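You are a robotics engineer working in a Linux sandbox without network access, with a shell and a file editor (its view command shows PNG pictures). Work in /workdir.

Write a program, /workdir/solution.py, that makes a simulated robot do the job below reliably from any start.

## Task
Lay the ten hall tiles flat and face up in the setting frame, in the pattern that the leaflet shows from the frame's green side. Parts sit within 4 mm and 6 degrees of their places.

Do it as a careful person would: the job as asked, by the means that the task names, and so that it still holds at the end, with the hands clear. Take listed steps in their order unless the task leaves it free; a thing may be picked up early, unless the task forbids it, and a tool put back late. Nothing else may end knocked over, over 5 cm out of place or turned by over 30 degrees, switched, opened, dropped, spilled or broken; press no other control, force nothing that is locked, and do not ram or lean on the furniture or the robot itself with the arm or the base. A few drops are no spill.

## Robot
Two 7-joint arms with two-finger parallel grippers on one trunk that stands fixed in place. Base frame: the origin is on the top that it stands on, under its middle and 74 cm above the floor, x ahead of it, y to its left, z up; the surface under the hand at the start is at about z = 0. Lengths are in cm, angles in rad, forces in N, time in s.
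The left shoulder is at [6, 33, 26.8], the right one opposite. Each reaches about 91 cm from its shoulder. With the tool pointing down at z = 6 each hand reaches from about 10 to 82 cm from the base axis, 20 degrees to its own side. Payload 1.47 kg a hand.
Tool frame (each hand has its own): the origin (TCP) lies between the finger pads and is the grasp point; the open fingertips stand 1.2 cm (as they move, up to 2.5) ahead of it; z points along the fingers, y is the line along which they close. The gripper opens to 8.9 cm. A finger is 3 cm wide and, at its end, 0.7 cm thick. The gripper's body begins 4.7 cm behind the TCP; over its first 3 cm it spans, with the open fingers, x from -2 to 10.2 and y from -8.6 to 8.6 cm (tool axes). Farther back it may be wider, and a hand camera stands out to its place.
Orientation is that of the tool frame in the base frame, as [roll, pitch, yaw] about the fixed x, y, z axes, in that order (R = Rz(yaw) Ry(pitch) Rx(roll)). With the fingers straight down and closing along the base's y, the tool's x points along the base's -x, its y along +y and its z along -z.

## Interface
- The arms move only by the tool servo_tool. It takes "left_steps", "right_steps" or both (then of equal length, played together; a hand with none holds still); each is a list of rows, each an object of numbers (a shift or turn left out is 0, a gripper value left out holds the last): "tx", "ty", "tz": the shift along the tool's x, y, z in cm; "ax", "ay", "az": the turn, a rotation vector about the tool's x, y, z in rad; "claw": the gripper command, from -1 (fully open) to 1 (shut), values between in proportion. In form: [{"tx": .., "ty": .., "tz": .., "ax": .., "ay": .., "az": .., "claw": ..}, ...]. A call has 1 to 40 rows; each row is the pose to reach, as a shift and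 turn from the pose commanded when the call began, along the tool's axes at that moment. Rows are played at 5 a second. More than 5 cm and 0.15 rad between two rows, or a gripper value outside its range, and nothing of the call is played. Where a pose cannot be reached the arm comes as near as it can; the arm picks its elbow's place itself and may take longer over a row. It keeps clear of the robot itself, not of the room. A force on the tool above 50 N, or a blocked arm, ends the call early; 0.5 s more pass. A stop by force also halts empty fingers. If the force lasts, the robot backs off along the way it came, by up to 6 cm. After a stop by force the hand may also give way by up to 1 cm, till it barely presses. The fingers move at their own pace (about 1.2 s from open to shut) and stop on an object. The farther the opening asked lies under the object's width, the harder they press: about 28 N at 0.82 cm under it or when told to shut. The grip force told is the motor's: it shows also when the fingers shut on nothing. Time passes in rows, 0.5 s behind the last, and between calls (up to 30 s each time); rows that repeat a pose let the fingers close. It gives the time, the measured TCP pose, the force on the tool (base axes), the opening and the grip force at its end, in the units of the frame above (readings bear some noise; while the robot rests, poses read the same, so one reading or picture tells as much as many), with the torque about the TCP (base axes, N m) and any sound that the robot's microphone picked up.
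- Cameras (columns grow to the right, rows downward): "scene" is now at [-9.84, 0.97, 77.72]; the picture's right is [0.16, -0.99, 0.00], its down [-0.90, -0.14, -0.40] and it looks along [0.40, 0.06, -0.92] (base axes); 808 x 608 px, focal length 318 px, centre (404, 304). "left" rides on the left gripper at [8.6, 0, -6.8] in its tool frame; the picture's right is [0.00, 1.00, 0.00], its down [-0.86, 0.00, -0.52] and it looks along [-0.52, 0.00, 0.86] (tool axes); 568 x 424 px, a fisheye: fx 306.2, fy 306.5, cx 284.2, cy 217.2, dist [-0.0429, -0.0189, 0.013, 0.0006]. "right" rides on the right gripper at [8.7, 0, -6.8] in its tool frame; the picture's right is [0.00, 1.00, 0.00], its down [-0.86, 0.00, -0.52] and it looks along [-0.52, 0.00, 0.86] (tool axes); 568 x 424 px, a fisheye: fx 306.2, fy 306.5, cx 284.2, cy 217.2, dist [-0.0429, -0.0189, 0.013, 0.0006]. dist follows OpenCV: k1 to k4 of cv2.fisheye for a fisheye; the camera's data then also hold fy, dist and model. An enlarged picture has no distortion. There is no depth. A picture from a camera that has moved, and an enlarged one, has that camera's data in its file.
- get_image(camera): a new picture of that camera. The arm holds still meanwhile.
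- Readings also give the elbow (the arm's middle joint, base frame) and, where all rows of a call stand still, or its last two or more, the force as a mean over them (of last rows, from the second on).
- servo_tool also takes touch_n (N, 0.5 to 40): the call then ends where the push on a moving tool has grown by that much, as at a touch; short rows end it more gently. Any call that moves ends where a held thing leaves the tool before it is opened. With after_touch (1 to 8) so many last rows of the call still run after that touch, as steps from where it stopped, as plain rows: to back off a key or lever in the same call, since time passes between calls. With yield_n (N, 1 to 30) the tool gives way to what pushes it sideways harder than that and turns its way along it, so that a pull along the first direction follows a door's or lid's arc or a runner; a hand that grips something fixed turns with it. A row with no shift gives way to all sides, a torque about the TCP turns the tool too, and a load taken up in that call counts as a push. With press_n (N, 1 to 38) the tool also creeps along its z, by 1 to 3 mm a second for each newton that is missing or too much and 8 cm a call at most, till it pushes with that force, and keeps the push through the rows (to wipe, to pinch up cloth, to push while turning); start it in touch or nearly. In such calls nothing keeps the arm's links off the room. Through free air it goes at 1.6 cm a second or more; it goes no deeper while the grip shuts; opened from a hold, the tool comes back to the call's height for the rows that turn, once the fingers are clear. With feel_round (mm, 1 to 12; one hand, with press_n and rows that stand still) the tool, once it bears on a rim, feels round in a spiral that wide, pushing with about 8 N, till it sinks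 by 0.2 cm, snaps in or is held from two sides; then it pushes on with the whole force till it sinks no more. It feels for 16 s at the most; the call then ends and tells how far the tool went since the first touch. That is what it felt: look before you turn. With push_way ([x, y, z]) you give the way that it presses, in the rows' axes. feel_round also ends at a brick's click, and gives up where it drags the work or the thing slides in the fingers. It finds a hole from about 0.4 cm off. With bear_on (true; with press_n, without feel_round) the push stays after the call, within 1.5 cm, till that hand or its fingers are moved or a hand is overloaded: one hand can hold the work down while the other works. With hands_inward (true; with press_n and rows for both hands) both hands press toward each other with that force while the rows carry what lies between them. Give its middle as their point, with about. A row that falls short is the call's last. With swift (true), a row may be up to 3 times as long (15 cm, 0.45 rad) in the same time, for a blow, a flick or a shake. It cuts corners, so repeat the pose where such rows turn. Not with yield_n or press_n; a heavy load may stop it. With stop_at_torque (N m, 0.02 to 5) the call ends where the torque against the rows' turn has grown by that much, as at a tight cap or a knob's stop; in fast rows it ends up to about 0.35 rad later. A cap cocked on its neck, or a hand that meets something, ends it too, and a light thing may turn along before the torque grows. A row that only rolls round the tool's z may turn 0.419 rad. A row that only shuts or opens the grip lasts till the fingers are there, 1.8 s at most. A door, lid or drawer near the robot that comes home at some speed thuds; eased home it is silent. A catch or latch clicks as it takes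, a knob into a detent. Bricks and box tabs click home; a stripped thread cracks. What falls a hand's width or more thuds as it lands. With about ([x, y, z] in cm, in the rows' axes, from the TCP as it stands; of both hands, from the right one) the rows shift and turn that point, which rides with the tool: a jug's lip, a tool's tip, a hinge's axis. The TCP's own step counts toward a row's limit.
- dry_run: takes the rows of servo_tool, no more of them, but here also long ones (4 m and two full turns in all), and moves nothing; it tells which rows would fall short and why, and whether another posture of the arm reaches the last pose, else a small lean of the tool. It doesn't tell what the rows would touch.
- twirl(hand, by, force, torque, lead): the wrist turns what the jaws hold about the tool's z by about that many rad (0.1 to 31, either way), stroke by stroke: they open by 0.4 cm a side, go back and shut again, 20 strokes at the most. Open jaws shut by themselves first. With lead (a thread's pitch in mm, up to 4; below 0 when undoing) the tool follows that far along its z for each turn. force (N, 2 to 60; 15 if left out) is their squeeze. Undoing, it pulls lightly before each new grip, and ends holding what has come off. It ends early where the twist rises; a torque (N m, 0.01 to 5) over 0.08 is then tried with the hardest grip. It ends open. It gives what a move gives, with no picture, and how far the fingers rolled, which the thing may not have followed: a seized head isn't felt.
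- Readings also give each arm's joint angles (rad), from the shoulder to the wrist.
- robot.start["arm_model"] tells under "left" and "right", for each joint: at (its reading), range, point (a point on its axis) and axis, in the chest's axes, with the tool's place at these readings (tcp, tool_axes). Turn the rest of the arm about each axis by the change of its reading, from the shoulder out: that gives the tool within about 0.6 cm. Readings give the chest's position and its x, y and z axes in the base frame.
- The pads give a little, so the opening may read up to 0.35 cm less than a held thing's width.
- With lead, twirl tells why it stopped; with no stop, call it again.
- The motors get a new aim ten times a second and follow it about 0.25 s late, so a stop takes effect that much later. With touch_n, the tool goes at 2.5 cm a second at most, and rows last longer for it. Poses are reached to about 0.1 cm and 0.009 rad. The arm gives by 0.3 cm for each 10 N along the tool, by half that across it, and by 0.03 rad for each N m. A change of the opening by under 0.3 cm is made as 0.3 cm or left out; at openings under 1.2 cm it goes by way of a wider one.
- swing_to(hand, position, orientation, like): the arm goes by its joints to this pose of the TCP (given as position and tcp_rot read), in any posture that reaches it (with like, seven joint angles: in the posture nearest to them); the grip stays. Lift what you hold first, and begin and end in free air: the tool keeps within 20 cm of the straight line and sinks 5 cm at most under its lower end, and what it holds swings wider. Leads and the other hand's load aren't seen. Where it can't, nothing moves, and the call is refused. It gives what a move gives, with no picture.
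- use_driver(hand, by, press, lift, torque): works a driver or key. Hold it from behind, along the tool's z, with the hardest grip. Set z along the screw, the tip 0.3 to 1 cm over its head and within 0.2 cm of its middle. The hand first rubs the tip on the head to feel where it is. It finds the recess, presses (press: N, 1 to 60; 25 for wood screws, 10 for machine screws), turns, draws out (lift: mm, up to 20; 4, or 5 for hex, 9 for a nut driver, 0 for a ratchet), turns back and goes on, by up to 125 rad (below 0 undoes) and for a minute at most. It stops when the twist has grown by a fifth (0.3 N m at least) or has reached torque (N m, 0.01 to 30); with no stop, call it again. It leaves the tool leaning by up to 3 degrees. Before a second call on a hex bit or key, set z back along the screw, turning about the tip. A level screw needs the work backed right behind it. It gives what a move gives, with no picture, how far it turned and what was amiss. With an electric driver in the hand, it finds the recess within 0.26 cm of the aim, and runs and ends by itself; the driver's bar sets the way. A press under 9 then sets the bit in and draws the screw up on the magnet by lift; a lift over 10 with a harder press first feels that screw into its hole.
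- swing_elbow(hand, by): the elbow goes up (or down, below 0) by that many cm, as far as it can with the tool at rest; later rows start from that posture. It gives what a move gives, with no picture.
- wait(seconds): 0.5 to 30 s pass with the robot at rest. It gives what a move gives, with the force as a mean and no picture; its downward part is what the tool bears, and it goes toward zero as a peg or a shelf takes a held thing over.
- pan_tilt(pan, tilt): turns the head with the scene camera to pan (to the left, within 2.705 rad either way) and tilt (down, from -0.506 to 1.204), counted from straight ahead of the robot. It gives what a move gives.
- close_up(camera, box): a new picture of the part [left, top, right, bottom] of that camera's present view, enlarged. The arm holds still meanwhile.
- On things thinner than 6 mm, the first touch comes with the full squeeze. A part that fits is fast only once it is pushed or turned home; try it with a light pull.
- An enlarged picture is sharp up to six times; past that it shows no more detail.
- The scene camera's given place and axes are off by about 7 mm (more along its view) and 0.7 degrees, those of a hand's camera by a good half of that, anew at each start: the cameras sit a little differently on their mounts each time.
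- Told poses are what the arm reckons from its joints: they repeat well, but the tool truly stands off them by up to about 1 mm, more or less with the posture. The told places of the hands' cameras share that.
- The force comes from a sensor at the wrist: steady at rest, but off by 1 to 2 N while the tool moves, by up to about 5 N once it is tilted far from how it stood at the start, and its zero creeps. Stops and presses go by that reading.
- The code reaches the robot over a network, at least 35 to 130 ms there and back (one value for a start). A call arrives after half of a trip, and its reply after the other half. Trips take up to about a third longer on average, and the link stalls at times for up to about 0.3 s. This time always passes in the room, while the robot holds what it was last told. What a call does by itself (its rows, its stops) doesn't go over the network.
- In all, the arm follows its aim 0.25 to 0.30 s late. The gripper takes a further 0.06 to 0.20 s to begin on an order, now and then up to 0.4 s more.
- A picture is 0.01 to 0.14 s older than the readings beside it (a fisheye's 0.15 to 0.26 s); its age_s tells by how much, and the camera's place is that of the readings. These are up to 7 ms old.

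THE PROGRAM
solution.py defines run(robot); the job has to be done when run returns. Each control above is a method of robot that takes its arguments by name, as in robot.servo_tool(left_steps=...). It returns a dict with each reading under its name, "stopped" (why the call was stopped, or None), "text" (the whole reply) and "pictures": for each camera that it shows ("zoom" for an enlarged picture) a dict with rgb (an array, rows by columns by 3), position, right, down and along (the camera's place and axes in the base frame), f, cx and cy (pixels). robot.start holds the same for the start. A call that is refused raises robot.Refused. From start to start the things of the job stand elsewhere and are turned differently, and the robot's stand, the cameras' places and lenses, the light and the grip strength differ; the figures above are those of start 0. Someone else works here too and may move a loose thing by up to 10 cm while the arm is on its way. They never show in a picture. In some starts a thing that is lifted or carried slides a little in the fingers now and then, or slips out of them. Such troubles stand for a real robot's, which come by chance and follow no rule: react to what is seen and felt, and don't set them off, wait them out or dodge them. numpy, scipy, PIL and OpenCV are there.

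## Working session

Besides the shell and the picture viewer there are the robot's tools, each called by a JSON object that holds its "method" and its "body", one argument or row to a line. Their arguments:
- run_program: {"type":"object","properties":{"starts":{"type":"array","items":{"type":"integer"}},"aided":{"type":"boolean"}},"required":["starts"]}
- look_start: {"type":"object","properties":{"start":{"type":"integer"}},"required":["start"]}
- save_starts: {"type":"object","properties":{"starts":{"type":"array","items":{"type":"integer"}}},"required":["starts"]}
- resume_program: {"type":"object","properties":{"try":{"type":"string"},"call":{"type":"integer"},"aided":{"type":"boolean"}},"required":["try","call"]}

Start 0 reads:
clock: 0.0
left_position: [46.14, 22.51, 24.34]
left_tcp_rot: [-3.141, 0.002, 3.142]
left_contact_force: [0.0, 0.0, 0.0]
left_ft_torque: [0.0, 0.0, 0.0]
left_width: 8.88
left_finger_force: 0.1
left_joint angles: [1.426, -0.414, -1.037, 2.187, -0.38, 1.199, -2.569]
left_elbow: [9.08, 42.9, 54.69]
right_position: [46.31, -18.68, 25.01]
right_tcp_rot: [-3.141, 0.0, 3.142]
right_contact_force: [0.0, 0.0, 0.0]
right_ft_torque: [0.0, 0.0, 0.0]
right_width: 8.88
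right_finger_force: 0.0
right_joint angles: [1.763, -0.56, -1.201, 2.112, -0.541, 1.295, -2.356]
right_elbow: [13.5, -45.8, 52.61]
chest position: [-0.0, -0.01, 26.81]
chest axes: [[1.0, 0.0004, 0.0], [-0.0004, 1.0, 0.0], [0.0, 0.0, 1.0]]
head pan, tilt: [0.157, 1.157]
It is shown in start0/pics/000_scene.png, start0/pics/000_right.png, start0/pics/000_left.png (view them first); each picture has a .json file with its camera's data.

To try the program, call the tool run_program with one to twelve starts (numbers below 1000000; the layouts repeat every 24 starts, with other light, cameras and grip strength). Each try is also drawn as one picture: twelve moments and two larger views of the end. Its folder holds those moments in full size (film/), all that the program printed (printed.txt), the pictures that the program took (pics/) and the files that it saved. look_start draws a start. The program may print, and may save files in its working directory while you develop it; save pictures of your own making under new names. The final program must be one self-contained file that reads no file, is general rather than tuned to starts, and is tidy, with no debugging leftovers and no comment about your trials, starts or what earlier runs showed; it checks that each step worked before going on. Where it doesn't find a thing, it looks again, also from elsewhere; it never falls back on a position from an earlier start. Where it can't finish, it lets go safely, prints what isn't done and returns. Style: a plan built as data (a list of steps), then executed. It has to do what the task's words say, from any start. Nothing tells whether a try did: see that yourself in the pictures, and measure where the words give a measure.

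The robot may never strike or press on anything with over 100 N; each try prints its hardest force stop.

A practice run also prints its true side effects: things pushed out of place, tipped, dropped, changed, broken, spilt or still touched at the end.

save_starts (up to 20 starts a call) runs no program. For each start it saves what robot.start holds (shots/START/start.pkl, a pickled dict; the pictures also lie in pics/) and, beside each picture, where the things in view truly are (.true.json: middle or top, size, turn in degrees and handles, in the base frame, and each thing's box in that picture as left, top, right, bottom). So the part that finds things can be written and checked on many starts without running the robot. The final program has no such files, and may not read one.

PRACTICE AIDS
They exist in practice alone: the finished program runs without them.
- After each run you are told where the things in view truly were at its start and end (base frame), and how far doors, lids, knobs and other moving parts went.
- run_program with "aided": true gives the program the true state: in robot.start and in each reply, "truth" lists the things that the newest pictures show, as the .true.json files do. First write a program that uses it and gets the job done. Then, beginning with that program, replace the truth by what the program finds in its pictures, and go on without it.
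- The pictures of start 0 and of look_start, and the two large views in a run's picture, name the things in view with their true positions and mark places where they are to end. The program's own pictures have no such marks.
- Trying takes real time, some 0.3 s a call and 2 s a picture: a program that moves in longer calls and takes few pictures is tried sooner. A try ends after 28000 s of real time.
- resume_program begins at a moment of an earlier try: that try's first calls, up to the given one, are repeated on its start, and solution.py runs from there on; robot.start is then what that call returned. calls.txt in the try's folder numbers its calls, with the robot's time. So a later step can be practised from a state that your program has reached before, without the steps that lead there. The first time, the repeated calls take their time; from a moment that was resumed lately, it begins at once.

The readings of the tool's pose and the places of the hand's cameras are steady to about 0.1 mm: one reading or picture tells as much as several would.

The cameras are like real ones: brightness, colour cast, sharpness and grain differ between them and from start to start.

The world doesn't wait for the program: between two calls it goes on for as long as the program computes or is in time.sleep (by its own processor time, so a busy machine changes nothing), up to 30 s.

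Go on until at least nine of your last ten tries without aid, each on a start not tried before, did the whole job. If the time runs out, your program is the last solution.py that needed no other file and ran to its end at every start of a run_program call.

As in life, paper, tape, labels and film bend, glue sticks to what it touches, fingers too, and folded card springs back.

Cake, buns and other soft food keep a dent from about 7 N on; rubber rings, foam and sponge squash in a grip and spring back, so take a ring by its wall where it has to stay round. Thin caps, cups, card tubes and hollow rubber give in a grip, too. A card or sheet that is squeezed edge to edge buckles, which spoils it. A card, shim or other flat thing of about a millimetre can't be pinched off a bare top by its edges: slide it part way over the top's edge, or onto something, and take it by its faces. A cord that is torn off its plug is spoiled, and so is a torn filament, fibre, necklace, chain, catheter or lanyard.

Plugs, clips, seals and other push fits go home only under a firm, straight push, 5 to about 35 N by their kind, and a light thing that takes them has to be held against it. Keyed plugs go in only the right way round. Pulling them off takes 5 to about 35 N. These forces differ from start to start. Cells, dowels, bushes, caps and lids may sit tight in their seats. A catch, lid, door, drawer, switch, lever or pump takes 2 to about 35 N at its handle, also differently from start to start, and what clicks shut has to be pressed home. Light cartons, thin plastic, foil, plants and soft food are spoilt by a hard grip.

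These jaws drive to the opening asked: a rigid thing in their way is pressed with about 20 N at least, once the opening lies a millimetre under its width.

```bash
cd /workdir; ls -laR . | head -50; cat start0/pics/*.json; nproc; free -g; python3 -c "import cv2, scipy, numpy; print(cv2.__version__, scipy.__version__, numpy.__version__)"
```

```text
.:
total 16
drwxr-xr-x  4 agent agent 4096 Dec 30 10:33 .
drwxr-xr-x 22 root  root  4096 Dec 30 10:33 ..
drwxr-xr-x  2 agent agent 4096 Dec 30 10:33 pics
drwxr-xr-x  3 agent agent 4096 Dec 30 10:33 start0

./pics:
total 8
drwxr-xr-x 2 agent agent 4096 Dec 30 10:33 .
drwxr-xr-x 4 agent agent 4096 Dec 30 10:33 ..

./start0:
total 12
drwxr-xr-x 3 agent agent 4096 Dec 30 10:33 .
drwxr-xr-x 4 agent agent 4096 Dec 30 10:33 ..
drwxr-xr-x 2 agent agent 4096 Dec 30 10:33 pics

./start0/pics:
total 1412
drwxr-xr-x 2 agent agent   4096 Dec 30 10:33 .
drwxr-xr-x 3 agent agent   4096 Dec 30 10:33 ..
-rw-r--r-- 1 agent agent    264 Jan  1  1970 000_left.json
-rw-r--r-- 1 agent agent 333362 Jan  1  1970 000_left.png
-rw-r--r-- 1 agent agent    265 Jan  1  1970 000_right.json
-rw-r--r-- 1 agent agent 399852 Jan  1  1970 000_right.png
-rw-r--r-- 1 agent agent    194 Jan  1  1970 000_scene.json
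-rw-r--r-- 1 agent agent 686664 Jan  1  1970 000_scene.png
{"position": [37.45, 22.5, 31.14], "right": [-0.0018, 1.0, 0.0012], "down": [0.855, 0.0009, 0.5186], "along": [0.5186, 0.002, -0.855], "f": 306.2, "cx": 284.2, "cy": 217.2, "fy": 306.5, "dist": [-0.0429, -0.0189, 0.013, 0.0006], "model": "fisheye", "age_s": 0.167}{"position": [37.65, -18.64, 31.81], "right": [-0.001, 1.0, 0.0015], "down": [0.8552, 0.0, 0.5183], "along": [0.5183, 0.0018, -0.8552], "f": 306.2, "cx": 284.2, "cy": 217.2, "fy": 306.5, "dist": [-0.0429, -0.0189, 0.013, 0.0006], "model": "fisheye", "age_s": 0.221}{"position": [-9.84, 0.97, 77.72], "right": [0.1569, -0.9876, 0.0], "down": [-0.9041, -0.1437, -0.4025], "along": [0.3975, 0.0632, -0.9154], "f": 317.8, "cx": 404.0, "cy": 304.0, "age_s": 0.089}2
               total        used        free      shared  buff/cache   available
Mem:               3           0           3           0           0           3
Swap:              0           0           0
4.12.0 1.16.1 2.3.5
```

View /workdir/start0/pics/000_scene.png

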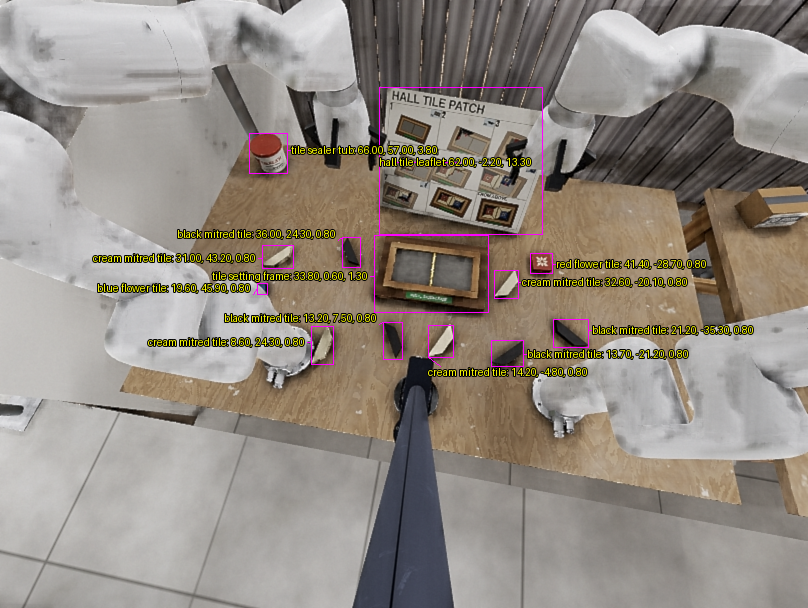

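View /workdir/start0/pics/000_right.png

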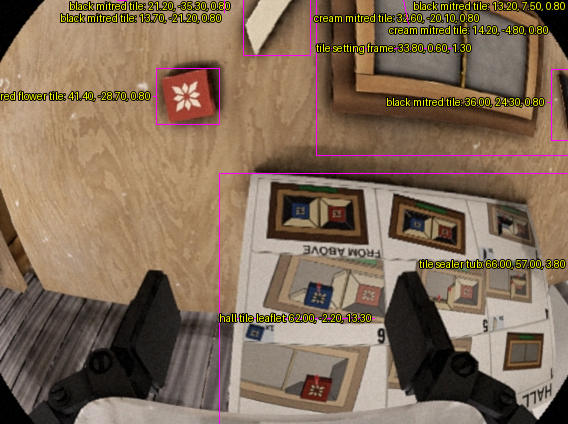

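View /workdir/start0/pics/000_left.png

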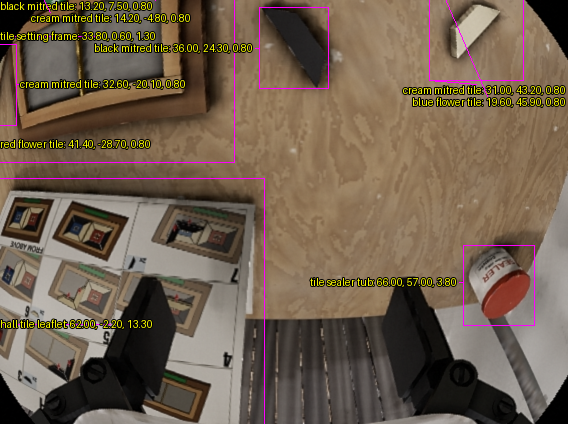

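{"method": "save_starts", "body": {
  "starts": [0,1,2,3,4,5,6,7,8,9,10,11,12,13,14,15,16,17,18,19]
}}

```text
shots/0: start.pkl, pics/000_scene.true.json, pics/000_right.true.json, pics/000_left.true.json
shots/1: start.pkl, pics/000_scene.true.json, pics/000_right.true.json, pics/000_left.true.json
shots/2: start.pkl, pics/000_scene.true.json, pics/000_right.true.json, pics/000_left.true.json
shots/3: start.pkl, pics/000_scene.true.json, pics/000_right.true.json, pics/000_left.true.json
shots/4: start.pkl, pics/000_scene.true.json, pics/000_right.true.json, pics/000_left.true.json
shots/5: start.pkl, pics/000_scene.true.json, pics/000_right.true.json, pics/000_left.true.json
shots/6: start.pkl, pics/000_scene.true.json, pics/000_right.true.json, pics/000_left.true.json
shots/7: start.pkl, pics/000_scene.true.json, pics/000_right.true.json, pics/000_left.true.json
shots/8: start.pkl, pics/000_scene.true.json, pics/000_right.true.json, pics/000_left.true.json
shots/9: start.pkl, pics/000_scene.true.json, pics/000_right.true.json, pics/000_left.true.json
shots/10: start.pkl, pics/000_scene.true.json, pics/000_right.true.json, pics/000_left.true.json
shots/11: start.pkl, pics/000_scene.true.json, pics/000_right.true.json, pics/000_left.true.json
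shots/12: start.pkl, pics/000_scene.true.json, pics/000_right.true.json, pics/000_left.true.json
shots/13: start.pkl, pics/000_scene.true.json, pics/000_right.true.json, pics/000_left.true.json
shots/14: start.pkl, pics/000_scene.true.json, pics/000_right.true.json, pics/000_left.true.json
shots/15: start.pkl, pics/000_scene.true.json, pics/000_right.true.json, pics/000_left.true.json
shots/16: start.pkl, pics/000_scene.true.json, pics/000_right.true.json, pics/000_left.true.json
shots/17: start.pkl, pics/000_scene.true.json, pics/000_right.true.json, pics/000_left.true.json
shots/18: start.pkl, pics/000_scene.true.json, pics/000_right.true.json, pics/000_left.true.json
shots/19: start.pkl, pics/000_scene.true.json, pics/000_right.true.json, pics/000_left.true.json
```

{"method": "look_start", "body": {
  "start": 1
}}

```text
clock: 0.0
left_position: [39.66, 41.63, 29.2]
left_tcp_rot: [3.141, 0.0, -3.14]
left_contact_force: [0.0, 0.0, 0.0]
left_ft_torque: [0.0, 0.0, 0.0]
left_width: 8.87
left_finger_force: 0.1
left_joint angles: [-0.524, -0.459, 0.225, 2.283, 0.103, 1.309, 2.794]
left_elbow: [-0.71, 27.79, 55.3]
right_position: [45.46, 8.73, 27.26]
right_tcp_rot: [3.141, 0.0, -3.14]
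right_contact_force: [0.0, 0.0, 0.0]
right_ft_torque: [0.0, 0.0, 0.0]
right_width: 8.87
right_finger_force: 0.2
right_joint angles: [0.752, 0.34, 0.077, 1.475, -0.026, 1.326, -2.313]
right_elbow: [16.5, -22.7, 52.69]
chest position: [-0.0, -0.01, 26.79]
chest axes: [[1.0, 0.0004, 0.0], [-0.0004, 1.0, 0.0], [0.0, 0.0, 1.0]]
head pan, tilt: [0.435, 1.07]
pictures: runs/002_start1/pics/000_scene.png, runs/002_start1/pics/000_right.png, runs/002_start1/pics/000_left.png
```

```bash
cd /workdir; ls shots/0 shots/0/pics; cat shots/0/pics/000_scene.true.json; echo; python3 -c "
import pickle
d=pickle.load(open('shots/0/start.pkl','rb'))
for k,v in d.items():
    if k=='pictures':
        for c,p in v.items(): print(c,{a:(b.shape if hasattr(b,'shape') and b.size>10 else b) for a,b in p.items()})
    else: print(k,repr(v))
"
```

```text
shots/0:
pics
start.pkl

shots/0/pics:
000_left.json
000_left.png
000_left.true.json
000_right.json
000_right.png
000_right.true.json
000_scene.json
000_scene.png
000_scene.true.json
{"time_s": 0.0, "things": [{"name": "tile setting frame", "centre": [33.8, 0.6, 1.3], "size": [29.0, 19.0, 2.6], "yaw": -89.0, "tilt": 0, "foot_top_z": [0.0, 2.6], "box": [374, 235, 488, 312]}, {"name": "red flower tile", "centre": [41.4, -28.7, 0.8], "size": [5.0, 5.0, 1.6], "yaw": -85.0, "tilt": 0, "foot_top_z": [0.0, 1.6], "box": [530, 253, 552, 273]}, {"name": "black mitred tile", "centre": [13.2, 7.5, 0.8], "size": [9.8, 2.5, 1.6], "yaw": -152.0, "tilt": 0, "foot_top_z": [0.0, 1.6], "box": [383, 322, 402, 359]}, {"name": "black mitred tile", "centre": [21.2, -35.3, 0.8], "size": [9.8, 2.5, 1.6], "yaw": 54.0, "tilt": 0, "foot_top_z": [0.0, 1.6], "box": [553, 319, 588, 347]}, {"name": "cream mitred tile", "centre": [32.6, -20.1, 0.8], "size": [9.8, 2.5, 1.6], "yaw":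 150.0, "tilt": 0, "foot_top_z": [0.0, 1.6], "box": [494, 270, 518, 298]}, {"name": "cream mitred tile", "centre": [31.0, 43.2, 0.8], "size": [9.8, 2.5, 1.6], "yaw": 141.0, "tilt": 0, "foot_top_z": [0.0, 1.6], "box": [262, 245, 293, 268]}, {"name": "blue flower tile", "centre": [19.6, 45.9, 0.8], "size": [5.0, 5.0, 1.6], "yaw": -165.0, "tilt": 0, "foot_top_z": [0.0, 1.6], "box": [257, 283, 267, 294]}, {"name": "cream mitred tile", "centre": [8.6, 24.3, 0.8], "size": [9.8, 2.5, 1.6], "yaw": 173.0, "tilt": 0, "foot_top_z": [0.0, 1.6], "box": [311, 326, 333, 364]}, {"name": "cream mitred tile", "centre": [14.2, -4.8, 0.8], "size": [9.8, 2.5, 1.6], "yaw": 154.0, "tilt": 0, "foot_top_z": [0.0, 1.6], "box": [428, 325, 453, 357]}, {"name": "black mitred tile", "centre": [36.0, 24.3, 0.8], "size": [9.8, 2.5, 1.6], "yaw": 32.0, "tilt": 0, "foot_top_z": [0.0, 1.6], "box": [342, 237, 360, 267]}, {"name": "black mitred tile", "centre": [13.7, -21.2, 0.8], "size": [9.8, 2.5, 1.6], "yaw": 132.0, "tilt": 0, "foot_top_z": [0.0, 1.6], "box": [491, 340, 523, 366]}, {"name": "hall tile leaflet", "centre": [62.0, -2.2, 13.3], "size": [42.0, 19.3, 26.5], "yaw": -95.0, "tilt": 0, "foot_top_z": [0.0, 26.5], "box": [379, 87, 542, 234]}, {"name": "tile sealer tub", "centre": [66.0, 57.0, 3.8], "size": [9.6, 9.6, 7.5], "yaw": -76.0, "tilt": 0, "foot_top_z": [0.0, 7.5], "box": [249, 133, 287, 173]}]}
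stopped None
text 'clock: 0.0\nleft_position: [46.14, 22.51, 24.34]\nleft_tcp_rot: [-3.141, 0.002, 3.142]\nleft_contact_force: [0.0, 0.0, 0.0]\nleft_ft_torque: [0.0, 0.0, 0.0]\nleft_width: 8.88\nleft_finger_force: 0.1\nleft_joint angles: [1.426, -0.414, -1.037, 2.187, -0.38, 1.199, -2.569]\nleft_elbow: [9.08, 42.9, 54.69]\nright_position: [46.31, -18.68, 25.01]\nright_tcp_rot: [-3.141, 0.0, 3.142]\nright_contact_force: [0.0, 0.0, 0.0]\nright_ft_torque: [0.0, 0.0, 0.0]\nright_width: 8.88\nright_finger_force: 0.0\nright_joint angles: [1.763, -0.56, -1.201, 2.112, -0.541, 1.295, -2.356]\nright_elbow: [13.5, -45.8, 52.61]\nchest position: [-0.0, -0.01, 26.81]\nchest axes: [[1.0, 0.0004, 0.0], [-0.0004, 1.0, 0.0], [0.0, 0.0, 1.0]]\nhead pan, tilt: [0.157, 1.157]'
clock 0.0
left_position [46.14, 22.51, 24.34]
left_tcp_rot [-3.141, 0.002, 3.142]
left_contact_force [0.0, 0.0, 0.0]
left_ft_torque [0.0, 0.0, 0.0]
left_width 8.88
left_finger_force 0.1
left_joint angles [1.426, -0.414, -1.037, 2.187, -0.38, 1.199, -2.569]
left_elbow [9.08, 42.9, 54.69]
right_position [46.31, -18.68, 25.01]
right_tcp_rot [-3.141, 0.0, 3.142]
right_contact_force [0.0, 0.0, 0.0]
right_ft_torque [0.0, 0.0, 0.0]
right_width 8.88
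right_finger_force 0.0
right_joint angles [1.763, -0.56, -1.201, 2.112, -0.541, 1.295, -2.356]
right_elbow [13.5, -45.8, 52.61]
chest position [-0.0, -0.01, 26.81]
chest axes [[1.0, 0.0004, 0.0], [-0.0004, 1.0, 0.0], [0.0, 0.0, 1.0]]
head pan, tilt [0.157, 1.157]
scene {'position': array([-9.84,  0.97, 77.72]), 'right': array([ 0.1569, -0.9876,  0.    ]), 'down': array([-0.9041, -0.1437, -0.4025]), 'along': array([ 0.3975,  0.0632, -0.9154]), 'f': 317.8, 'cx': 404.0, 'cy': 304.0, 'age_s': 0.089, 'rgb': (608, 808, 3)}
right {'position': array([ 37.65, -18.64,  31.81]), 'right': array([-0.001 ,  1.    ,  0.0015]), 'down': array([0.8552, 0.    , 0.5183]), 'along': array([ 0.5183,  0.0018, -0.8552]), 'f': 306.2, 'cx': 284.2, 'cy': 217.2, 'fy': 306.5, 'dist': array([-0.0429, -0.0189,  0.013 ,  0.0006]), 'model': 'fisheye', 'age_s': 0.221, 'rgb': (424, 568, 3)}
left {'position': array([37.45, 22.5 , 31.14]), 'right': array([-0.0018,  1.    ,  0.0012]), 'down': array([0.855 , 0.0009, 0.5186]), 'along': array([ 0.5186,  0.002 , -0.855 ]), 'f': 306.2, 'cx': 284.2, 'cy': 217.2, 'fy': 306.5, 'dist': array([-0.0429, -0.0189,  0.013 ,  0.0006]), 'model': 'fisheye', 'age_s': 0.167, 'rgb': (424, 568, 3)}
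arm_model {'left': {'at': [1.42558, -0.41294, -1.03673, 2.18672, -0.38048, 1.19904, -2.56965], 'range': [[-3.05433, 3.05433], [-2.02458, 2.05949], [-3.05433, 3.05433], [-0.05236, 3.15905], [-3.05433, 3.05433], [-1.65806, 3.10669], [-3.05433, 3.05433]], 'point': [[6.0, 33.0, 0.0], [6.0, 33.0, 0.0], [4.3, 44.64, 26.84], [9.12, 42.87, 27.91], [39.72, 26.6, 22.21], [39.72, 26.6, 22.21], [46.12, 22.49, 12.52]], 'axis': [[0.0, 0.0, -1.0], [0.9895, 0.1447, 0.0], [0.0581, -0.3971, -0.9159], [0.3896, 0.8537, -0.3455], [-0.7838, 0.5043, 0.3623], [0.5413, 0.8408, 0.0007], [-0.0012, -0.0001, 1.0]], 'slides': [False, False, False, False, False, False, False], 'tcp': [46.14, 22.49, -2.46], 'tool_axes': [[-1.0, 0.0, -0.0012], [0.0, 1.0, 0.0001], [0.0012, 0.0001, -1.0]]}, 'right': {'at': [1.76348, -0.56043, -1.20079, 2.11255, -0.54123, 1.29451, -2.35654], 'range': [[-3.05433, 3.05433], [-2.02458, 2.05949], [-3.05433, 3.05433], [-0.05236, 3.15905], [-3.05433, 3.05433], [-1.65806, 3.10669], [-3.05433, 3.05433]], 'point': [[6.0, -33.0, 0.0], [6.0, -33.0, 0.0], [8.98, -48.29, 24.82], [13.48, -45.77, 25.83], [40.91, -24.04, 22.91], [40.91, -24.04, 22.91], [46.3, -18.67, 13.21]], 'axis': [[0.0, 0.0, 1.0], [-0.9815, -0.1915, 0.0], [0.1018, -0.5217, 0.847], [-0.5062, 0.7058, 0.4956], [0.6813, 0.6796, -0.272], [-0.7063, 0.7079, -0.0002], [0.0006, 0.0004, -1.0]], 'slides': [False, False, False, False, False, False, False], 'tcp': [46.31, -18.67, -1.77], 'tool_axes': [[-1.0, 0.0008, -0.0006], [0.0008, 1.0, 0.0004], [0.0006, 0.0004, -1.0]]}}
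```

View /workdir/runs/002_start1/pics/000_scene.png

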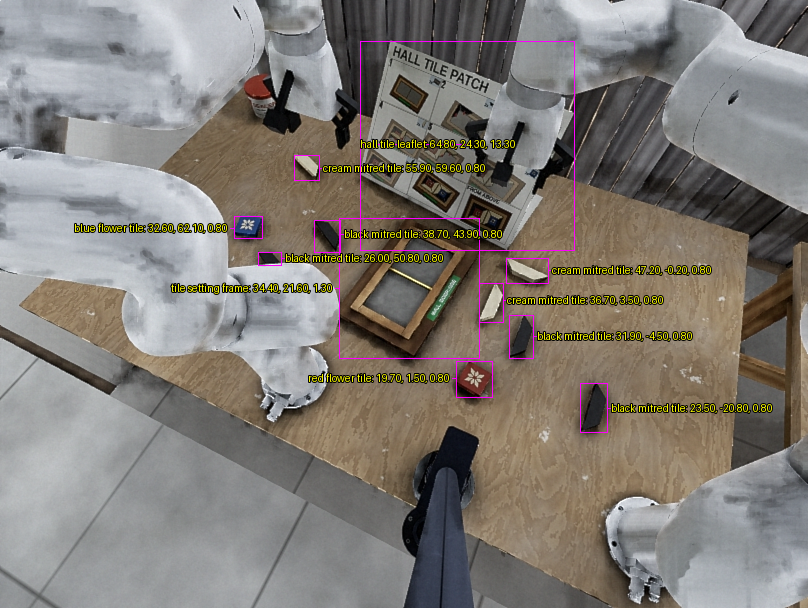

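{"method": "save_starts", "body": {
  "starts": [20,21,22,23]
}}

```text
shots/20: start.pkl, pics/000_scene.true.json, pics/000_right.true.json, pics/000_left.true.json
shots/21: start.pkl, pics/000_scene.true.json, pics/000_right.true.json, pics/000_left.true.json
shots/22: start.pkl, pics/000_scene.true.json, pics/000_right.true.json, pics/000_left.true.json
shots/23: start.pkl, pics/000_scene.true.json, pics/000_right.true.json, pics/000_left.true.json
```

```bash
cd /workdir; mkdir -p dev; cat > dev/survey.py <<'E'
import json,pickle,numpy as np,cv2
for s in range(24):
    d=pickle.load(open(f'shots/{s}/start.pkl','rb'))
    th=[]
    for c in ['scene','left','right']:
        for t in json.load(open(f'shots/{s}/pics/000_{c}.true.json'))['things']:
            if not any(t['name']==u['name'] and t['centre']==u['centre'] for u in th): th.append(t)
    print('START',s,d['left_position'],d['right_position'],d['head pan, tilt'],d['pictures']['scene']['position'],d['pictures']['scene']['f'])
    for t in th:
        if 'mitred' in t['name'] or 'flower' in t['name']:
            print('    ',t['name'][:9],t['centre'],t['yaw'],t['tilt'] or '',end=';')
    print()
    for t in th:
        if not('mitred' in t['name'] or 'flower' in t['name']): print('    ',t['name'],t['centre'],t['size'],t['yaw'])
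ims=[pickle.load(open(f'shots/{s}/start.pkl','rb'))['pictures']['scene']['rgb'] for s in range(24)]
for k in range(4):
    g=np.vstack([np.hstack([ims[k*6+r*2+c][:480] for c in range(2)]) for r in range(3)])
    cv2.imwrite(f'dev/grid{k}.png',g[...,::-1])
E
python3 dev/survey.py
```

```text
START 0 [46.14, 22.51, 24.34] [46.31, -18.68, 25.01] [0.157, 1.157] [-9.84  0.97 77.72] 317.8
     red flowe [41.4, -28.7, 0.8] -85.0 ;     black mit [13.2, 7.5, 0.8] -152.0 ;     black mit [21.2, -35.3, 0.8] 54.0 ;     cream mit [32.6, -20.1, 0.8] 150.0 ;     cream mit [31.0, 43.2, 0.8] 141.0 ;     blue flow [19.6, 45.9, 0.8] -165.0 ;     cream mit [8.6, 24.3, 0.8] 173.0 ;     cream mit [14.2, -4.8, 0.8] 154.0 ;     black mit [36.0, 24.3, 0.8] 32.0 ;     black mit [13.7, -21.2, 0.8] 132.0 ;
     tile setting frame [33.8, 0.6, 1.3] [29.0, 19.0, 2.6] -89.0
     hall tile leaflet [62.0, -2.2, 13.3] [42.0, 19.3, 26.5] -95.0
     tile sealer tub [66.0, 57.0, 3.8] [9.6, 9.6, 7.5] -76.0
START 1 [39.66, 41.63, 29.2] [45.46, 8.73, 27.26] [0.435, 1.07] [-9.74  2.9  78.28] 419.7
     red flowe [19.7, 1.5, 0.8] -98.0 ;     black mit [26.0, 50.8, 0.8] -117.0 ;     black mit [23.5, -20.8, 0.8] 178.0 ;     cream mit [47.2, -0.2, 0.8] 84.0 ;     cream mit [19.3, 62.3, 0.8] 17.0 ;     blue flow [32.6, 62.1, 0.8] 108.0 ;     cream mit [55.9, 59.6, 0.8] -115.0 ;     cream mit [36.7, 3.5, 0.8] 179.0 ;     black mit [38.7, 43.9, 0.8] -121.0 ;     black mit [31.9, -4.5, 0.8] -179.0 ;
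     tile setting frame [34.4, 21.6, 1.3] [29.0, 19.0, 2.6] -6.0
     hall tile leaflet [64.8, 24.3, 13.3] [42.0, 19.3, 26.5] -100.0
START 2 [39.07, 3.21, 32.65] [24.64, -68.45, 29.26] [-0.215, 1.138] [-9.76 -1.36 77.84] 368.4
     red flowe [32.5, -41.8, 0.8] -39.0 ;     black mit [22.0, 34.0, 0.8] 174.0 ;     black mit [29.0, -49.9, 0.8] 20.0 ;     cream mit [18.5, -16.4, 0.8] 169.0 ;     cream mit [30.6, 25.9, 0.8] 6.0 ;     blue flow [7.3, 10.5, 0.8] -170.0 ;     cream mit [19.6, 6.0, 0.8] -117.0 ;     cream mit [23.2, -32.4, 0.8] 110.0 ;     black mit [33.4, 11.2, 0.8] -26.0 ;     black mit [45.6, -42.4, 0.8] 132.0 ;
     tile setting frame [35.9, -9.8, 1.3] [29.0, 19.0, 2.6] -89.0
     hall tile leaflet [60.1, -9.7, 13.3] [42.0, 19.3, 26.5] -88.0
START 3 [38.97, -3.58, 30.1] [6.84, -73.04, 25.74] [-0.723, 0.977] [-10.33  -5.01  78.96] 311.1
     red flowe [38.8, -58.7, 0.8] -166.0 ;     black mit [30.5, -12.8, 0.8] 18.0 ;     black mit [8.2, -52.6, 0.8] 60.0 ;     cream mit [27.9, -81.7, 0.8] -175.0 ;     cream mit [51.4, 7.4, 0.8] 143.0 ;     blue flow [38.7, -4.4, 0.8] 76.0 ;     cream mit [5.6, -18.3, 0.8] -107.0 ;     cream mit [13.5, -67.1, 0.8] 110.0 ;     black mit [27.7, 3.9, 0.8] 105.0 ;     black mit [31.1, -64.1, 0.8] -103.0 ;
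     tile setting frame [30.1, -37.9, 1.3] [29.0, 19.0, 2.6] 175.0
     hall tile leaflet [58.4, -35.4, 13.3] [42.0, 19.3, 26.5] -93.0
START 4 [46.18, 2.85, 27.46] [36.98, -38.53, 32.42] [0.04, 1.122] [-9.49  0.26 77.94] 304.1
     red flowe [20.1, -19.0, 0.8] -99.0 ;     black mit [13.8, 6.4, 0.8] 63.0 ;     black mit [41.3, -16.5, 0.8] 153.0 ;     cream mit [44.3, -33.5, 0.8] 0.0 ;     cream mit [45.2, 32.3, 0.8] -106.0 ;     blue flow [14.9, 20.8, 0.8] 58.0 ;     cream mit [19.8, 38.1, 0.8] 83.0 ;     cream mit [26.6, -35.3, 0.8] 56.0 ;     black mit [13.6, -9.9, 0.8] 152.0 ;     black mit [41.3, -45.0, 0.8] 36.0 ;
     tile setting frame [33.1, 5.3, 1.3] [29.0, 19.0, 2.6] -88.0
     hall tile leaflet [59.9, -8.9, 13.3] [42.0, 19.3, 26.5] -86.0
START 5 [37.97, 26.44, 30.36] [46.21, -1.43, 34.65] [0.452, 1.1] [-9.99  2.91 78.08] 401.9
     red flowe [29.5, 0.7, 0.8] -179.0 ;     black mit [44.3, 23.9, 0.8] 90.0 ;     black mit [39.4, -4.6, 0.8] -63.0 ;     cream mit [24.4, -25.9, 0.8] 4.0 ;     cream mit [48.9, 41.7, 0.8] 7.0 ;     blue flow [27.2, 48.7, 0.8] -99.0 ;     cream mit [20.7, 68.9, 0.8] -56.0 ;     cream mit [50.5, -16.0, 0.8] 39.0 ;     black mit [12.6, 44.9, 0.8] -125.0 ;     black mit [14.7, -5.3, 0.8] -15.0 ;
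     tile setting frame [29.4, 20.9, 1.3] [29.0, 19.0, 2.6] -98.0
     hall tile leaflet [60.1, 14.7, 13.3] [42.0, 19.3, 26.5] -99.0
START 6 [39.02, 3.81, 28.53] [36.39, -28.73, 34.15] [-0.14, 1.098] [-9.26 -0.95 77.89] 375.8
     red flowe [12.7, -13.0, 0.8] -105.0 ;     black mit [22.8, 30.7, 0.8] -159.0 ;     black mit [36.2, -53.1, 0.8] 51.0 ;     cream mit [21.8, -35.3, 0.8] 106.0 ;     cream mit [37.2, 11.4, 0.8] 130.0 ;     blue flow [38.4, 25.2, 0.8] 41.0 ;     cream mit [15.0, 0.2, 0.8] -23.0 ;     cream mit [52.9, -44.2, 0.8] 151.0 ;     black mit [13.1, 15.3, 0.8] 148.0 ;     black mit [44.1, -33.2, 0.8] -73.0 ;
     tile setting frame [35.4, -10.2, 1.3] [29.0, 19.0, 2.6] -95.0
     hall tile leaflet [59.9, -5.3, 13.3] [42.0, 19.3, 26.5] -90.0
START 7 [45.05, 10.48, 26.37] [40.05, -31.16, 30.0] [-0.094, 1.098] [-9.33 -0.63 78.1 ] 374.0
     red flowe [56.0, -31.1, 0.8] -105.0 ;     black mit [40.5, 13.1, 0.8] 170.0 ;     black mit [15.9, -44.1, 0.8] 123.0 ;     cream mit [42.0, -19.6, 0.8] -132.0 ;     cream mit [13.9, 15.2, 0.8] 57.0 ;     blue flow [28.0, 30.5, 0.8] -62.0 ;     cream mit [46.0, 39.1, 0.8] 96.0 ;     cream mit [7.5, -20.2, 0.8] -66.0 ;     black mit [37.1, 44.9, 0.8] 30.0 ;     black mit [39.9, -36.8, 0.8] -167.0 ;
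     tile setting frame [26.1, -3.3, 1.3] [29.0, 19.0, 2.6] 1.0
     hall tile leaflet [59.9, 9.8, 13.3] [42.0, 19.3, 26.5] -91.0
START 8 [53.7, -0.06, 27.88] [40.4, -49.78, 33.51] [-0.093, 1.175] [-9.94 -0.55 77.61] 356.7
     red flowe [29.5, -29.0, 0.8] 76.0 ;     black mit [12.3, -0.5, 0.8] 133.0 ;     black mit [43.8, -45.2, 0.8] 52.0 ;     cream mit [19.9, -46.9, 0.8] -9.0 ;     cream mit [44.8, 23.7, 0.8] -22.0 ;     blue flow [19.8, 33.1, 0.8] -72.0 ;     cream mit [18.5, 16.2, 0.8] 106.0 ;     cream mit [17.5, -26.9, 0.8] -86.0 ;     black mit [5.5, 17.9, 0.8] -11.0 ;     black mit [30.2, -45.0, 0.8] -56.0 ;
     tile setting frame [34.4, -7.6, 1.3] [29.0, 19.0, 2.6] 106.0
     hall tile leaflet [61.8, -8.6, 13.3] [42.0, 19.3, 26.5] -95.0
START 9 [39.81, 50.2, 33.81] [46.07, 4.48, 25.01] [0.244, 1.045] [-9.13  1.71 78.46] 360.5
     red flowe [17.5, 20.4, 0.8] 55.0 ;     black mit [75.2, 42.6, 0.8] 106.0 ;     black mit [11.5, 2.0, 0.8] -151.0 ;     cream mit [14.2, -6.0, 0.8] -119.0 ;     cream mit [50.9, 53.2, 0.8] 29.0 ;     blue flow [51.2, 64.6, 0.8] -161.0 ;     cream mit [70.8, 32.3, 0.8] -47.0 ;     cream mit [27.2, -15.7, 0.8] 76.0 ;     black mit [59.9, 42.8, 0.8] -120.0 ;     black mit [6.7, 11.2, 0.8] 57.0 ;
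     tile setting frame [42.4, 25.1, 1.3] [29.0, 19.0, 2.6] -68.0
     hall tile leaflet [57.2, -1.4, 13.3] [42.0, 19.3, 26.5] -133.0
START 10 [42.6, 47.84, 29.24] [46.31, 0.59, 34.55] [0.436, 1.07] [-9.74  2.91 78.28] 371.4
     red flowe [51.9, -6.5, 0.8] 60.0 ;     black mit [32.7, 66.3, 0.8] -79.0 ;     black mit [12.5, 6.8, 0.8] 66.0 ;     cream mit [45.7, 2.7, 0.8] 166.0 ;     cream mit [15.0, 62.6, 0.8] -20.0 ;     blue flow [42.7, 62.5, 0.8] 165.0 ;     cream mit [23.5, 45.9, 0.8] -43.0 ;     cream mit [26.0, -13.4, 0.8] 92.0 ;     black mit [52.1, 28.6, 0.8] 102.0 ;     black mit [33.7, -19.7, 0.8] 67.0 ;
     tile setting frame [32.6, 23.8, 1.3] [29.0, 19.0, 2.6] -95.0
     hall tile leaflet [67.2, 26.2, 13.3] [42.0, 19.3, 26.5] -93.0
START 11 [46.3, -0.25, 31.4] [37.25, -51.6, 34.29] [-0.204, 1.073] [-9.26 -1.39 78.27] 371.1
     red flowe [47.2, -52.2, 0.8] -152.0 ;     black mit [29.6, -25.5, 0.8] 3.0 ;     black mit [52.9, -38.6, 0.8] -107.0 ;     cream mit [31.4, -43.3, 0.8] -143.0 ;     cream mit [26.4, 4.6, 0.8] 154.0 ;     blue flow [33.0, 19.4, 0.8] 87.0 ;     cream mit [15.9, -19.1, 0.8] -166.0 ;     cream mit [76.3, -30.2, 0.8] 128.0 ;     black mit [1.4, -13.8, 0.8] -126.0 ;     black mit [57.5, -56.9, 0.8] 72.0 ;
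     tile setting frame [40.8, -13.1, 1.3] [29.0, 19.0, 2.6] -45.0
     hall tile leaflet [61.1, 0.8, 13.3] [42.0, 19.3, 26.5] -37.0
START 12 [46.3, -1.31, 29.4] [36.53, -51.19, 31.54] [-0.571, 1.016] [-9.86 -3.94 78.67] 351.5
     red flowe [76.1, -27.2, 0.8] 62.0 ;     black mit [21.7, 0.1, 0.8] -57.0 ;     black mit [69.9, -56.1, 0.8] 41.0 ;     cream mit [44.5, -54.2, 0.8] -113.0 ;     cream mit [34.4, -6.0, 0.8] -4.0 ;     blue flow [28.3, -13.6, 0.8] -73.0 ;     cream mit [7.9, -18.3, 0.8] -23.0 ;     cream mit [73.4, -45.8, 0.8] 124.0 ;     black mit [20.0, -18.8, 0.8] -71.0 ;     black mit [58.5, -43.4, 0.8] 92.0 ;
     tile setting frame [43.7, -31.6, 1.3] [29.0, 19.0, 2.6] 49.0
     hall tile leaflet [61.5, 0.1, 13.3] [42.0, 19.3, 26.5] -43.0
START 13 [38.76, -5.48, 33.67] [18.65, -70.99, 26.91] [-0.29, 1.077] [-9.43 -1.97 78.25] 314.8
     red flowe [28.5, -51.4, 0.8] -24.0 ;     black mit [11.2, 1.1, 0.8] 139.0 ;     black mit [56.8, -37.9, 0.8] -90.0 ;     cream mit [15.5, -18.8, 0.8] 83.0 ;     cream mit [31.0, 32.5, 0.8] 164.0 ;     blue flow [28.6, 21.6, 0.8] 117.0 ;     cream mit [13.8, 18.6, 0.8] -167.0 ;     cream mit [7.8, -53.7, 0.8] -87.0 ;     black mit [18.0, 30.6, 0.8] 153.0 ;     black mit [23.6, -33.3, 0.8] -147.0 ;
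     tile setting frame [33.2, -9.7, 1.3] [29.0, 19.0, 2.6] -102.0
     hall tile leaflet [59.2, -5.8, 13.3] [42.0, 19.3, 26.5] -86.0
START 14 [44.62, 29.28, 24.71] [38.96, -4.22, 31.78] [0.241, 1.065] [-9.26  1.66 78.32] 325.3
     red flowe [44.3, -20.8, 0.8] -152.0 ;     black mit [31.3, 35.8, 0.8] 118.0 ;     black mit [43.2, -10.2, 0.8] -117.0 ;     cream mit [30.7, -8.6, 0.8] -95.0 ;     cream mit [21.7, 43.1, 0.8] -43.0 ;     blue flow [48.7, 48.7, 0.8] -13.0 ;     cream mit [19.7, -16.0, 0.8] 43.0 ;     black mit [15.7, 26.9, 0.8] -117.0 ;     black mit [36.1, -33.0, 0.8] 44.0 ;
     tile setting frame [32.8, 14.2, 1.3] [29.0, 19.0, 2.6] -88.0
     hall tile leaflet [58.8, 8.6, 13.3] [42.0, 19.3, 26.5] -87.0
START 15 [38.78, -5.4, 28.61] [6.86, -73.07, 26.79] [-0.199, 1.107] [-9.5  -1.31 78.05] 351.6
     red flowe [16.2, -21.5, 0.8] 176.0 ;     black mit [9.9, 10.6, 0.8] 87.0 ;     black mit [16.4, -42.0, 0.8] -117.0 ;     cream mit [36.1, -55.4, 0.8] -99.0 ;     cream mit [25.1, 31.3, 0.8] 50.0 ;     blue flow [45.8, 23.4, 0.8] 80.0 ;     cream mit [18.0, 16.5, 0.8] -84.0 ;     cream mit [32.9, -36.4, 0.8] 77.0 ;     black mit [32.9, 11.7, 0.8] -1.0 ;     black mit [30.0, -52.7, 0.8] -88.0 ;
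     tile setting frame [32.1, -11.5, 1.3] [29.0, 19.0, 2.6] 99.0
     hall tile leaflet [61.7, -0.6, 13.3] [42.0, 19.3, 26.5] -94.0
START 16 [44.98, 10.73, 24.32] [42.0, -19.47, 29.62] [0.068, 1.14] [-9.65  0.42 77.83] 316.5
     red flowe [13.3, -12.9, 0.8] 81.0 ;     black mit [19.2, 19.8, 0.8] -81.0 ;     black mit [32.7, -41.6, 0.8] 179.0 ;     cream mit [21.2, -26.2, 0.8] -53.0 ;     cream mit [42.1, 41.3, 0.8] 15.0 ;     blue flow [36.7, 30.2, 0.8] -52.0 ;     cream mit [42.4, 18.0, 0.8] -160.0 ;     cream mit [10.7, -0.2, 0.8] -91.0 ;     black mit [6.7, 20.3, 0.8] -159.0 ;     black mit [37.9, -31.7, 0.8] -179.0 ;
     tile setting frame [35.2, -3.1, 1.3] [29.0, 19.0, 2.6] -94.0
     hall tile leaflet [60.8, 6.2, 13.3] [42.0, 19.3, 26.5] -91.0
START 17 [37.83, 10.24, 33.75] [41.03, -21.33, 27.53] [0.124, 1.124] [-9.54  0.8  77.93] 338.8
     red flowe [47.4, -25.2, 0.8] -13.0 ;     black mit [31.1, 25.9, 0.8] -107.0 ;     black mit [42.1, -37.3, 0.8] -7.0 ;     cream mit [17.5, -23.1, 0.8] -136.0 ;     cream mit [15.9, 22.4, 0.8] 162.0 ;     blue flow [33.2, 37.0, 0.8] -17.0 ;     cream mit [20.8, 46.2, 0.8] -104.0 ;     cream mit [28.9, -29.3, 0.8] 171.0 ;     black mit [41.7, 49.2, 0.8] 33.0 ;     black mit [23.2, -38.3, 0.8] 134.0 ;
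     tile setting frame [27.4, 0.4, 1.3] [29.0, 19.0, 2.6] 122.0
     hall tile leaflet [56.8, 4.0, 13.3] [42.0, 19.3, 26.5] -92.0
START 18 [46.13, 3.4, 22.24] [39.95, -50.11, 30.17] [-0.141, 1.143] [-9.72 -0.89 77.81] 351.5
     red flowe [37.0, -48.8, 0.8] 97.0 ;     black mit [20.0, 24.7, 0.8] 13.0 ;     black mit [52.0, -40.6, 0.8] 98.0 ;     cream mit [57.4, -53.1, 0.8] 126.0 ;     cream mit [0.7, 13.5, 0.8] 143.0 ;     blue flow [36.0, 9.2, 0.8] 105.0 ;     cream mit [6.4, -19.5, 0.8] 137.0 ;     cream mit [38.1, -30.1, 0.8] -146.0 ;     black mit [19.6, 9.8, 0.8] 101.0 ;     black mit [60.0, -33.7, 0.8] 10.0 ;
     tile setting frame [27.4, -14.7, 1.3] [29.0, 19.0, 2.6] 47.0
     hall tile leaflet [66.1, -1.4, 13.3] [42.0, 19.3, 26.5] -47.0
START 19 [43.7, 15.38, 25.19] [40.61, -22.17, 28.35] [0.23, 1.178] [-9.96  1.41 77.26] 415.6
     red flowe [13.3, -7.0, 0.8] -169.0 ;     black mit [40.0, 20.4, 0.8] -71.0 ;     black mit [32.9, -32.0, 0.8] 104.0 ;     cream mit [35.7, -22.7, 0.8] 172.0 ;     cream mit [12.2, 49.4, 0.8] 129.0 ;     blue flow [34.5, 33.0, 0.8] 77.0 ;     cream mit [28.2, 47.0, 0.8] -163.0 ;     cream mit [9.5, -19.4, 0.8] -154.0 ;     black mit [18.9, 21.9, 0.8] -99.0 ;     black mit [49.4, -33.9, 0.8] -86.0 ;
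     tile setting frame [34.4, -3.4, 1.3] [29.0, 19.0, 2.6] -99.0
     hall tile leaflet [62.7, -1.2, 13.3] [42.0, 19.3, 26.5] -91.0
START 20 [37.67, 44.06, 35.25] [39.05, -3.07, 30.79] [0.325, 1.168] [-10.17   1.96  77.65] 396.2
     red flowe [43.1, -11.7, 0.8] 64.0 ;     black mit [27.5, 44.2, 0.8] 117.0 ;     black mit [5.3, -18.5, 0.8] -156.0 ;     cream mit [5.0, 10.6, 0.8] -30.0 ;     cream mit [43.4, 60.7, 0.8] 129.0 ;     blue flow [36.4, 45.2, 0.8] -155.0 ;     cream mit [22.1, 62.5, 0.8] 11.0 ;     cream mit [30.1, -20.8, 0.8] 139.0 ;     black mit [15.5, 13.5, 0.8] -105.0 ;     black mit [54.5, -12.9, 0.8] 166.0 ;
     tile setting frame [34.7, 10.6, 1.3] [29.0, 19.0, 2.6] -80.0
     hall tile leaflet [59.2, 24.5, 13.3] [42.0, 19.3, 26.5] -89.0
START 21 [46.29, -1.15, 30.56] [35.87, -53.18, 32.54] [-0.232, 1.18] [-10.11  -1.4   77.58] 379.4
     red flowe [63.2, -25.7, 0.8] -148.0 ;     black mit [16.8, -17.0, 0.8] 175.0 ;     black mit [66.9, -42.0, 0.8] -15.0 ;     cream mit [23.7, -39.2, 0.8] -178.0 ;     cream mit [29.0, 20.3, 0.8] -125.0 ;     blue flow [10.0, 3.0, 0.8] -38.0 ;     cream mit [-4.7, 11.6, 0.8] -174.0 ;     cream mit [48.1, -39.8, 0.8] 144.0 ;     black mit [27.1, -23.0, 0.8] 149.0 ;     black mit [31.9, -52.0, 0.8] -67.0 ;
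     tile setting frame [38.2, -9.8, 1.3] [29.0, 19.0, 2.6] -53.0
     hall tile leaflet [61.2, 1.3, 13.3] [42.0, 19.3, 26.5] -41.0
START 22 [6.83, 73.12, 35.06] [46.29, -0.06, 34.72] [0.471, 1.077] [-9.89  3.11 78.24] 347.6
     red flowe [18.9, -13.1, 0.8] 128.0 ;     black mit [23.9, 76.2, 0.8] 15.0 ;     black mit [12.2, 19.0, 0.8] 12.0 ;     cream mit [51.9, 4.3, 0.8] 121.0 ;     cream mit [39.8, 47.6, 0.8] 12.0 ;     blue flow [47.0, 55.0, 0.8] 175.0 ;     cream mit [23.9, 69.1, 0.8] 2.0 ;     cream mit [20.6, 9.2, 0.8] -102.0 ;     black mit [12.6, 54.7, 0.8] 117.0 ;     black mit [32.3, -13.4, 0.8] 24.0 ;
     tile setting frame [36.3, 31.7, 1.3] [29.0, 19.0, 2.6] -9.0
START 23 [38.56, -6.73, 34.55] [40.9, -49.31, 28.28] [-0.225, 1.082] [-9.36 -1.52 78.2 ] 413.8
     red flowe [69.2, -36.6, 0.8] 3.0 ;     black mit [14.7, 6.8, 0.8] 118.0 ;     black mit [60.5, -58.6, 0.8] -176.0 ;     cream mit [53.3, -32.0, 0.8] 10.0 ;     cream mit [27.9, 22.3, 0.8] 28.0 ;     blue flow [32.4, 7.0, 0.8] -57.0 ;     cream mit [15.5, -11.5, 0.8] 105.0 ;     cream mit [40.4, -40.6, 0.8] -121.0 ;     black mit [6.7, -5.9, 0.8] -157.0 ;     black mit [56.3, -44.9, 0.8] -18.0 ;
     tile setting frame [32.5, -21.8, 1.3] [29.0, 19.0, 2.6] 34.0
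     hall tile leaflet [58.0, 4.1, 13.3] [42.0, 19.3, 26.5] -50.0
```

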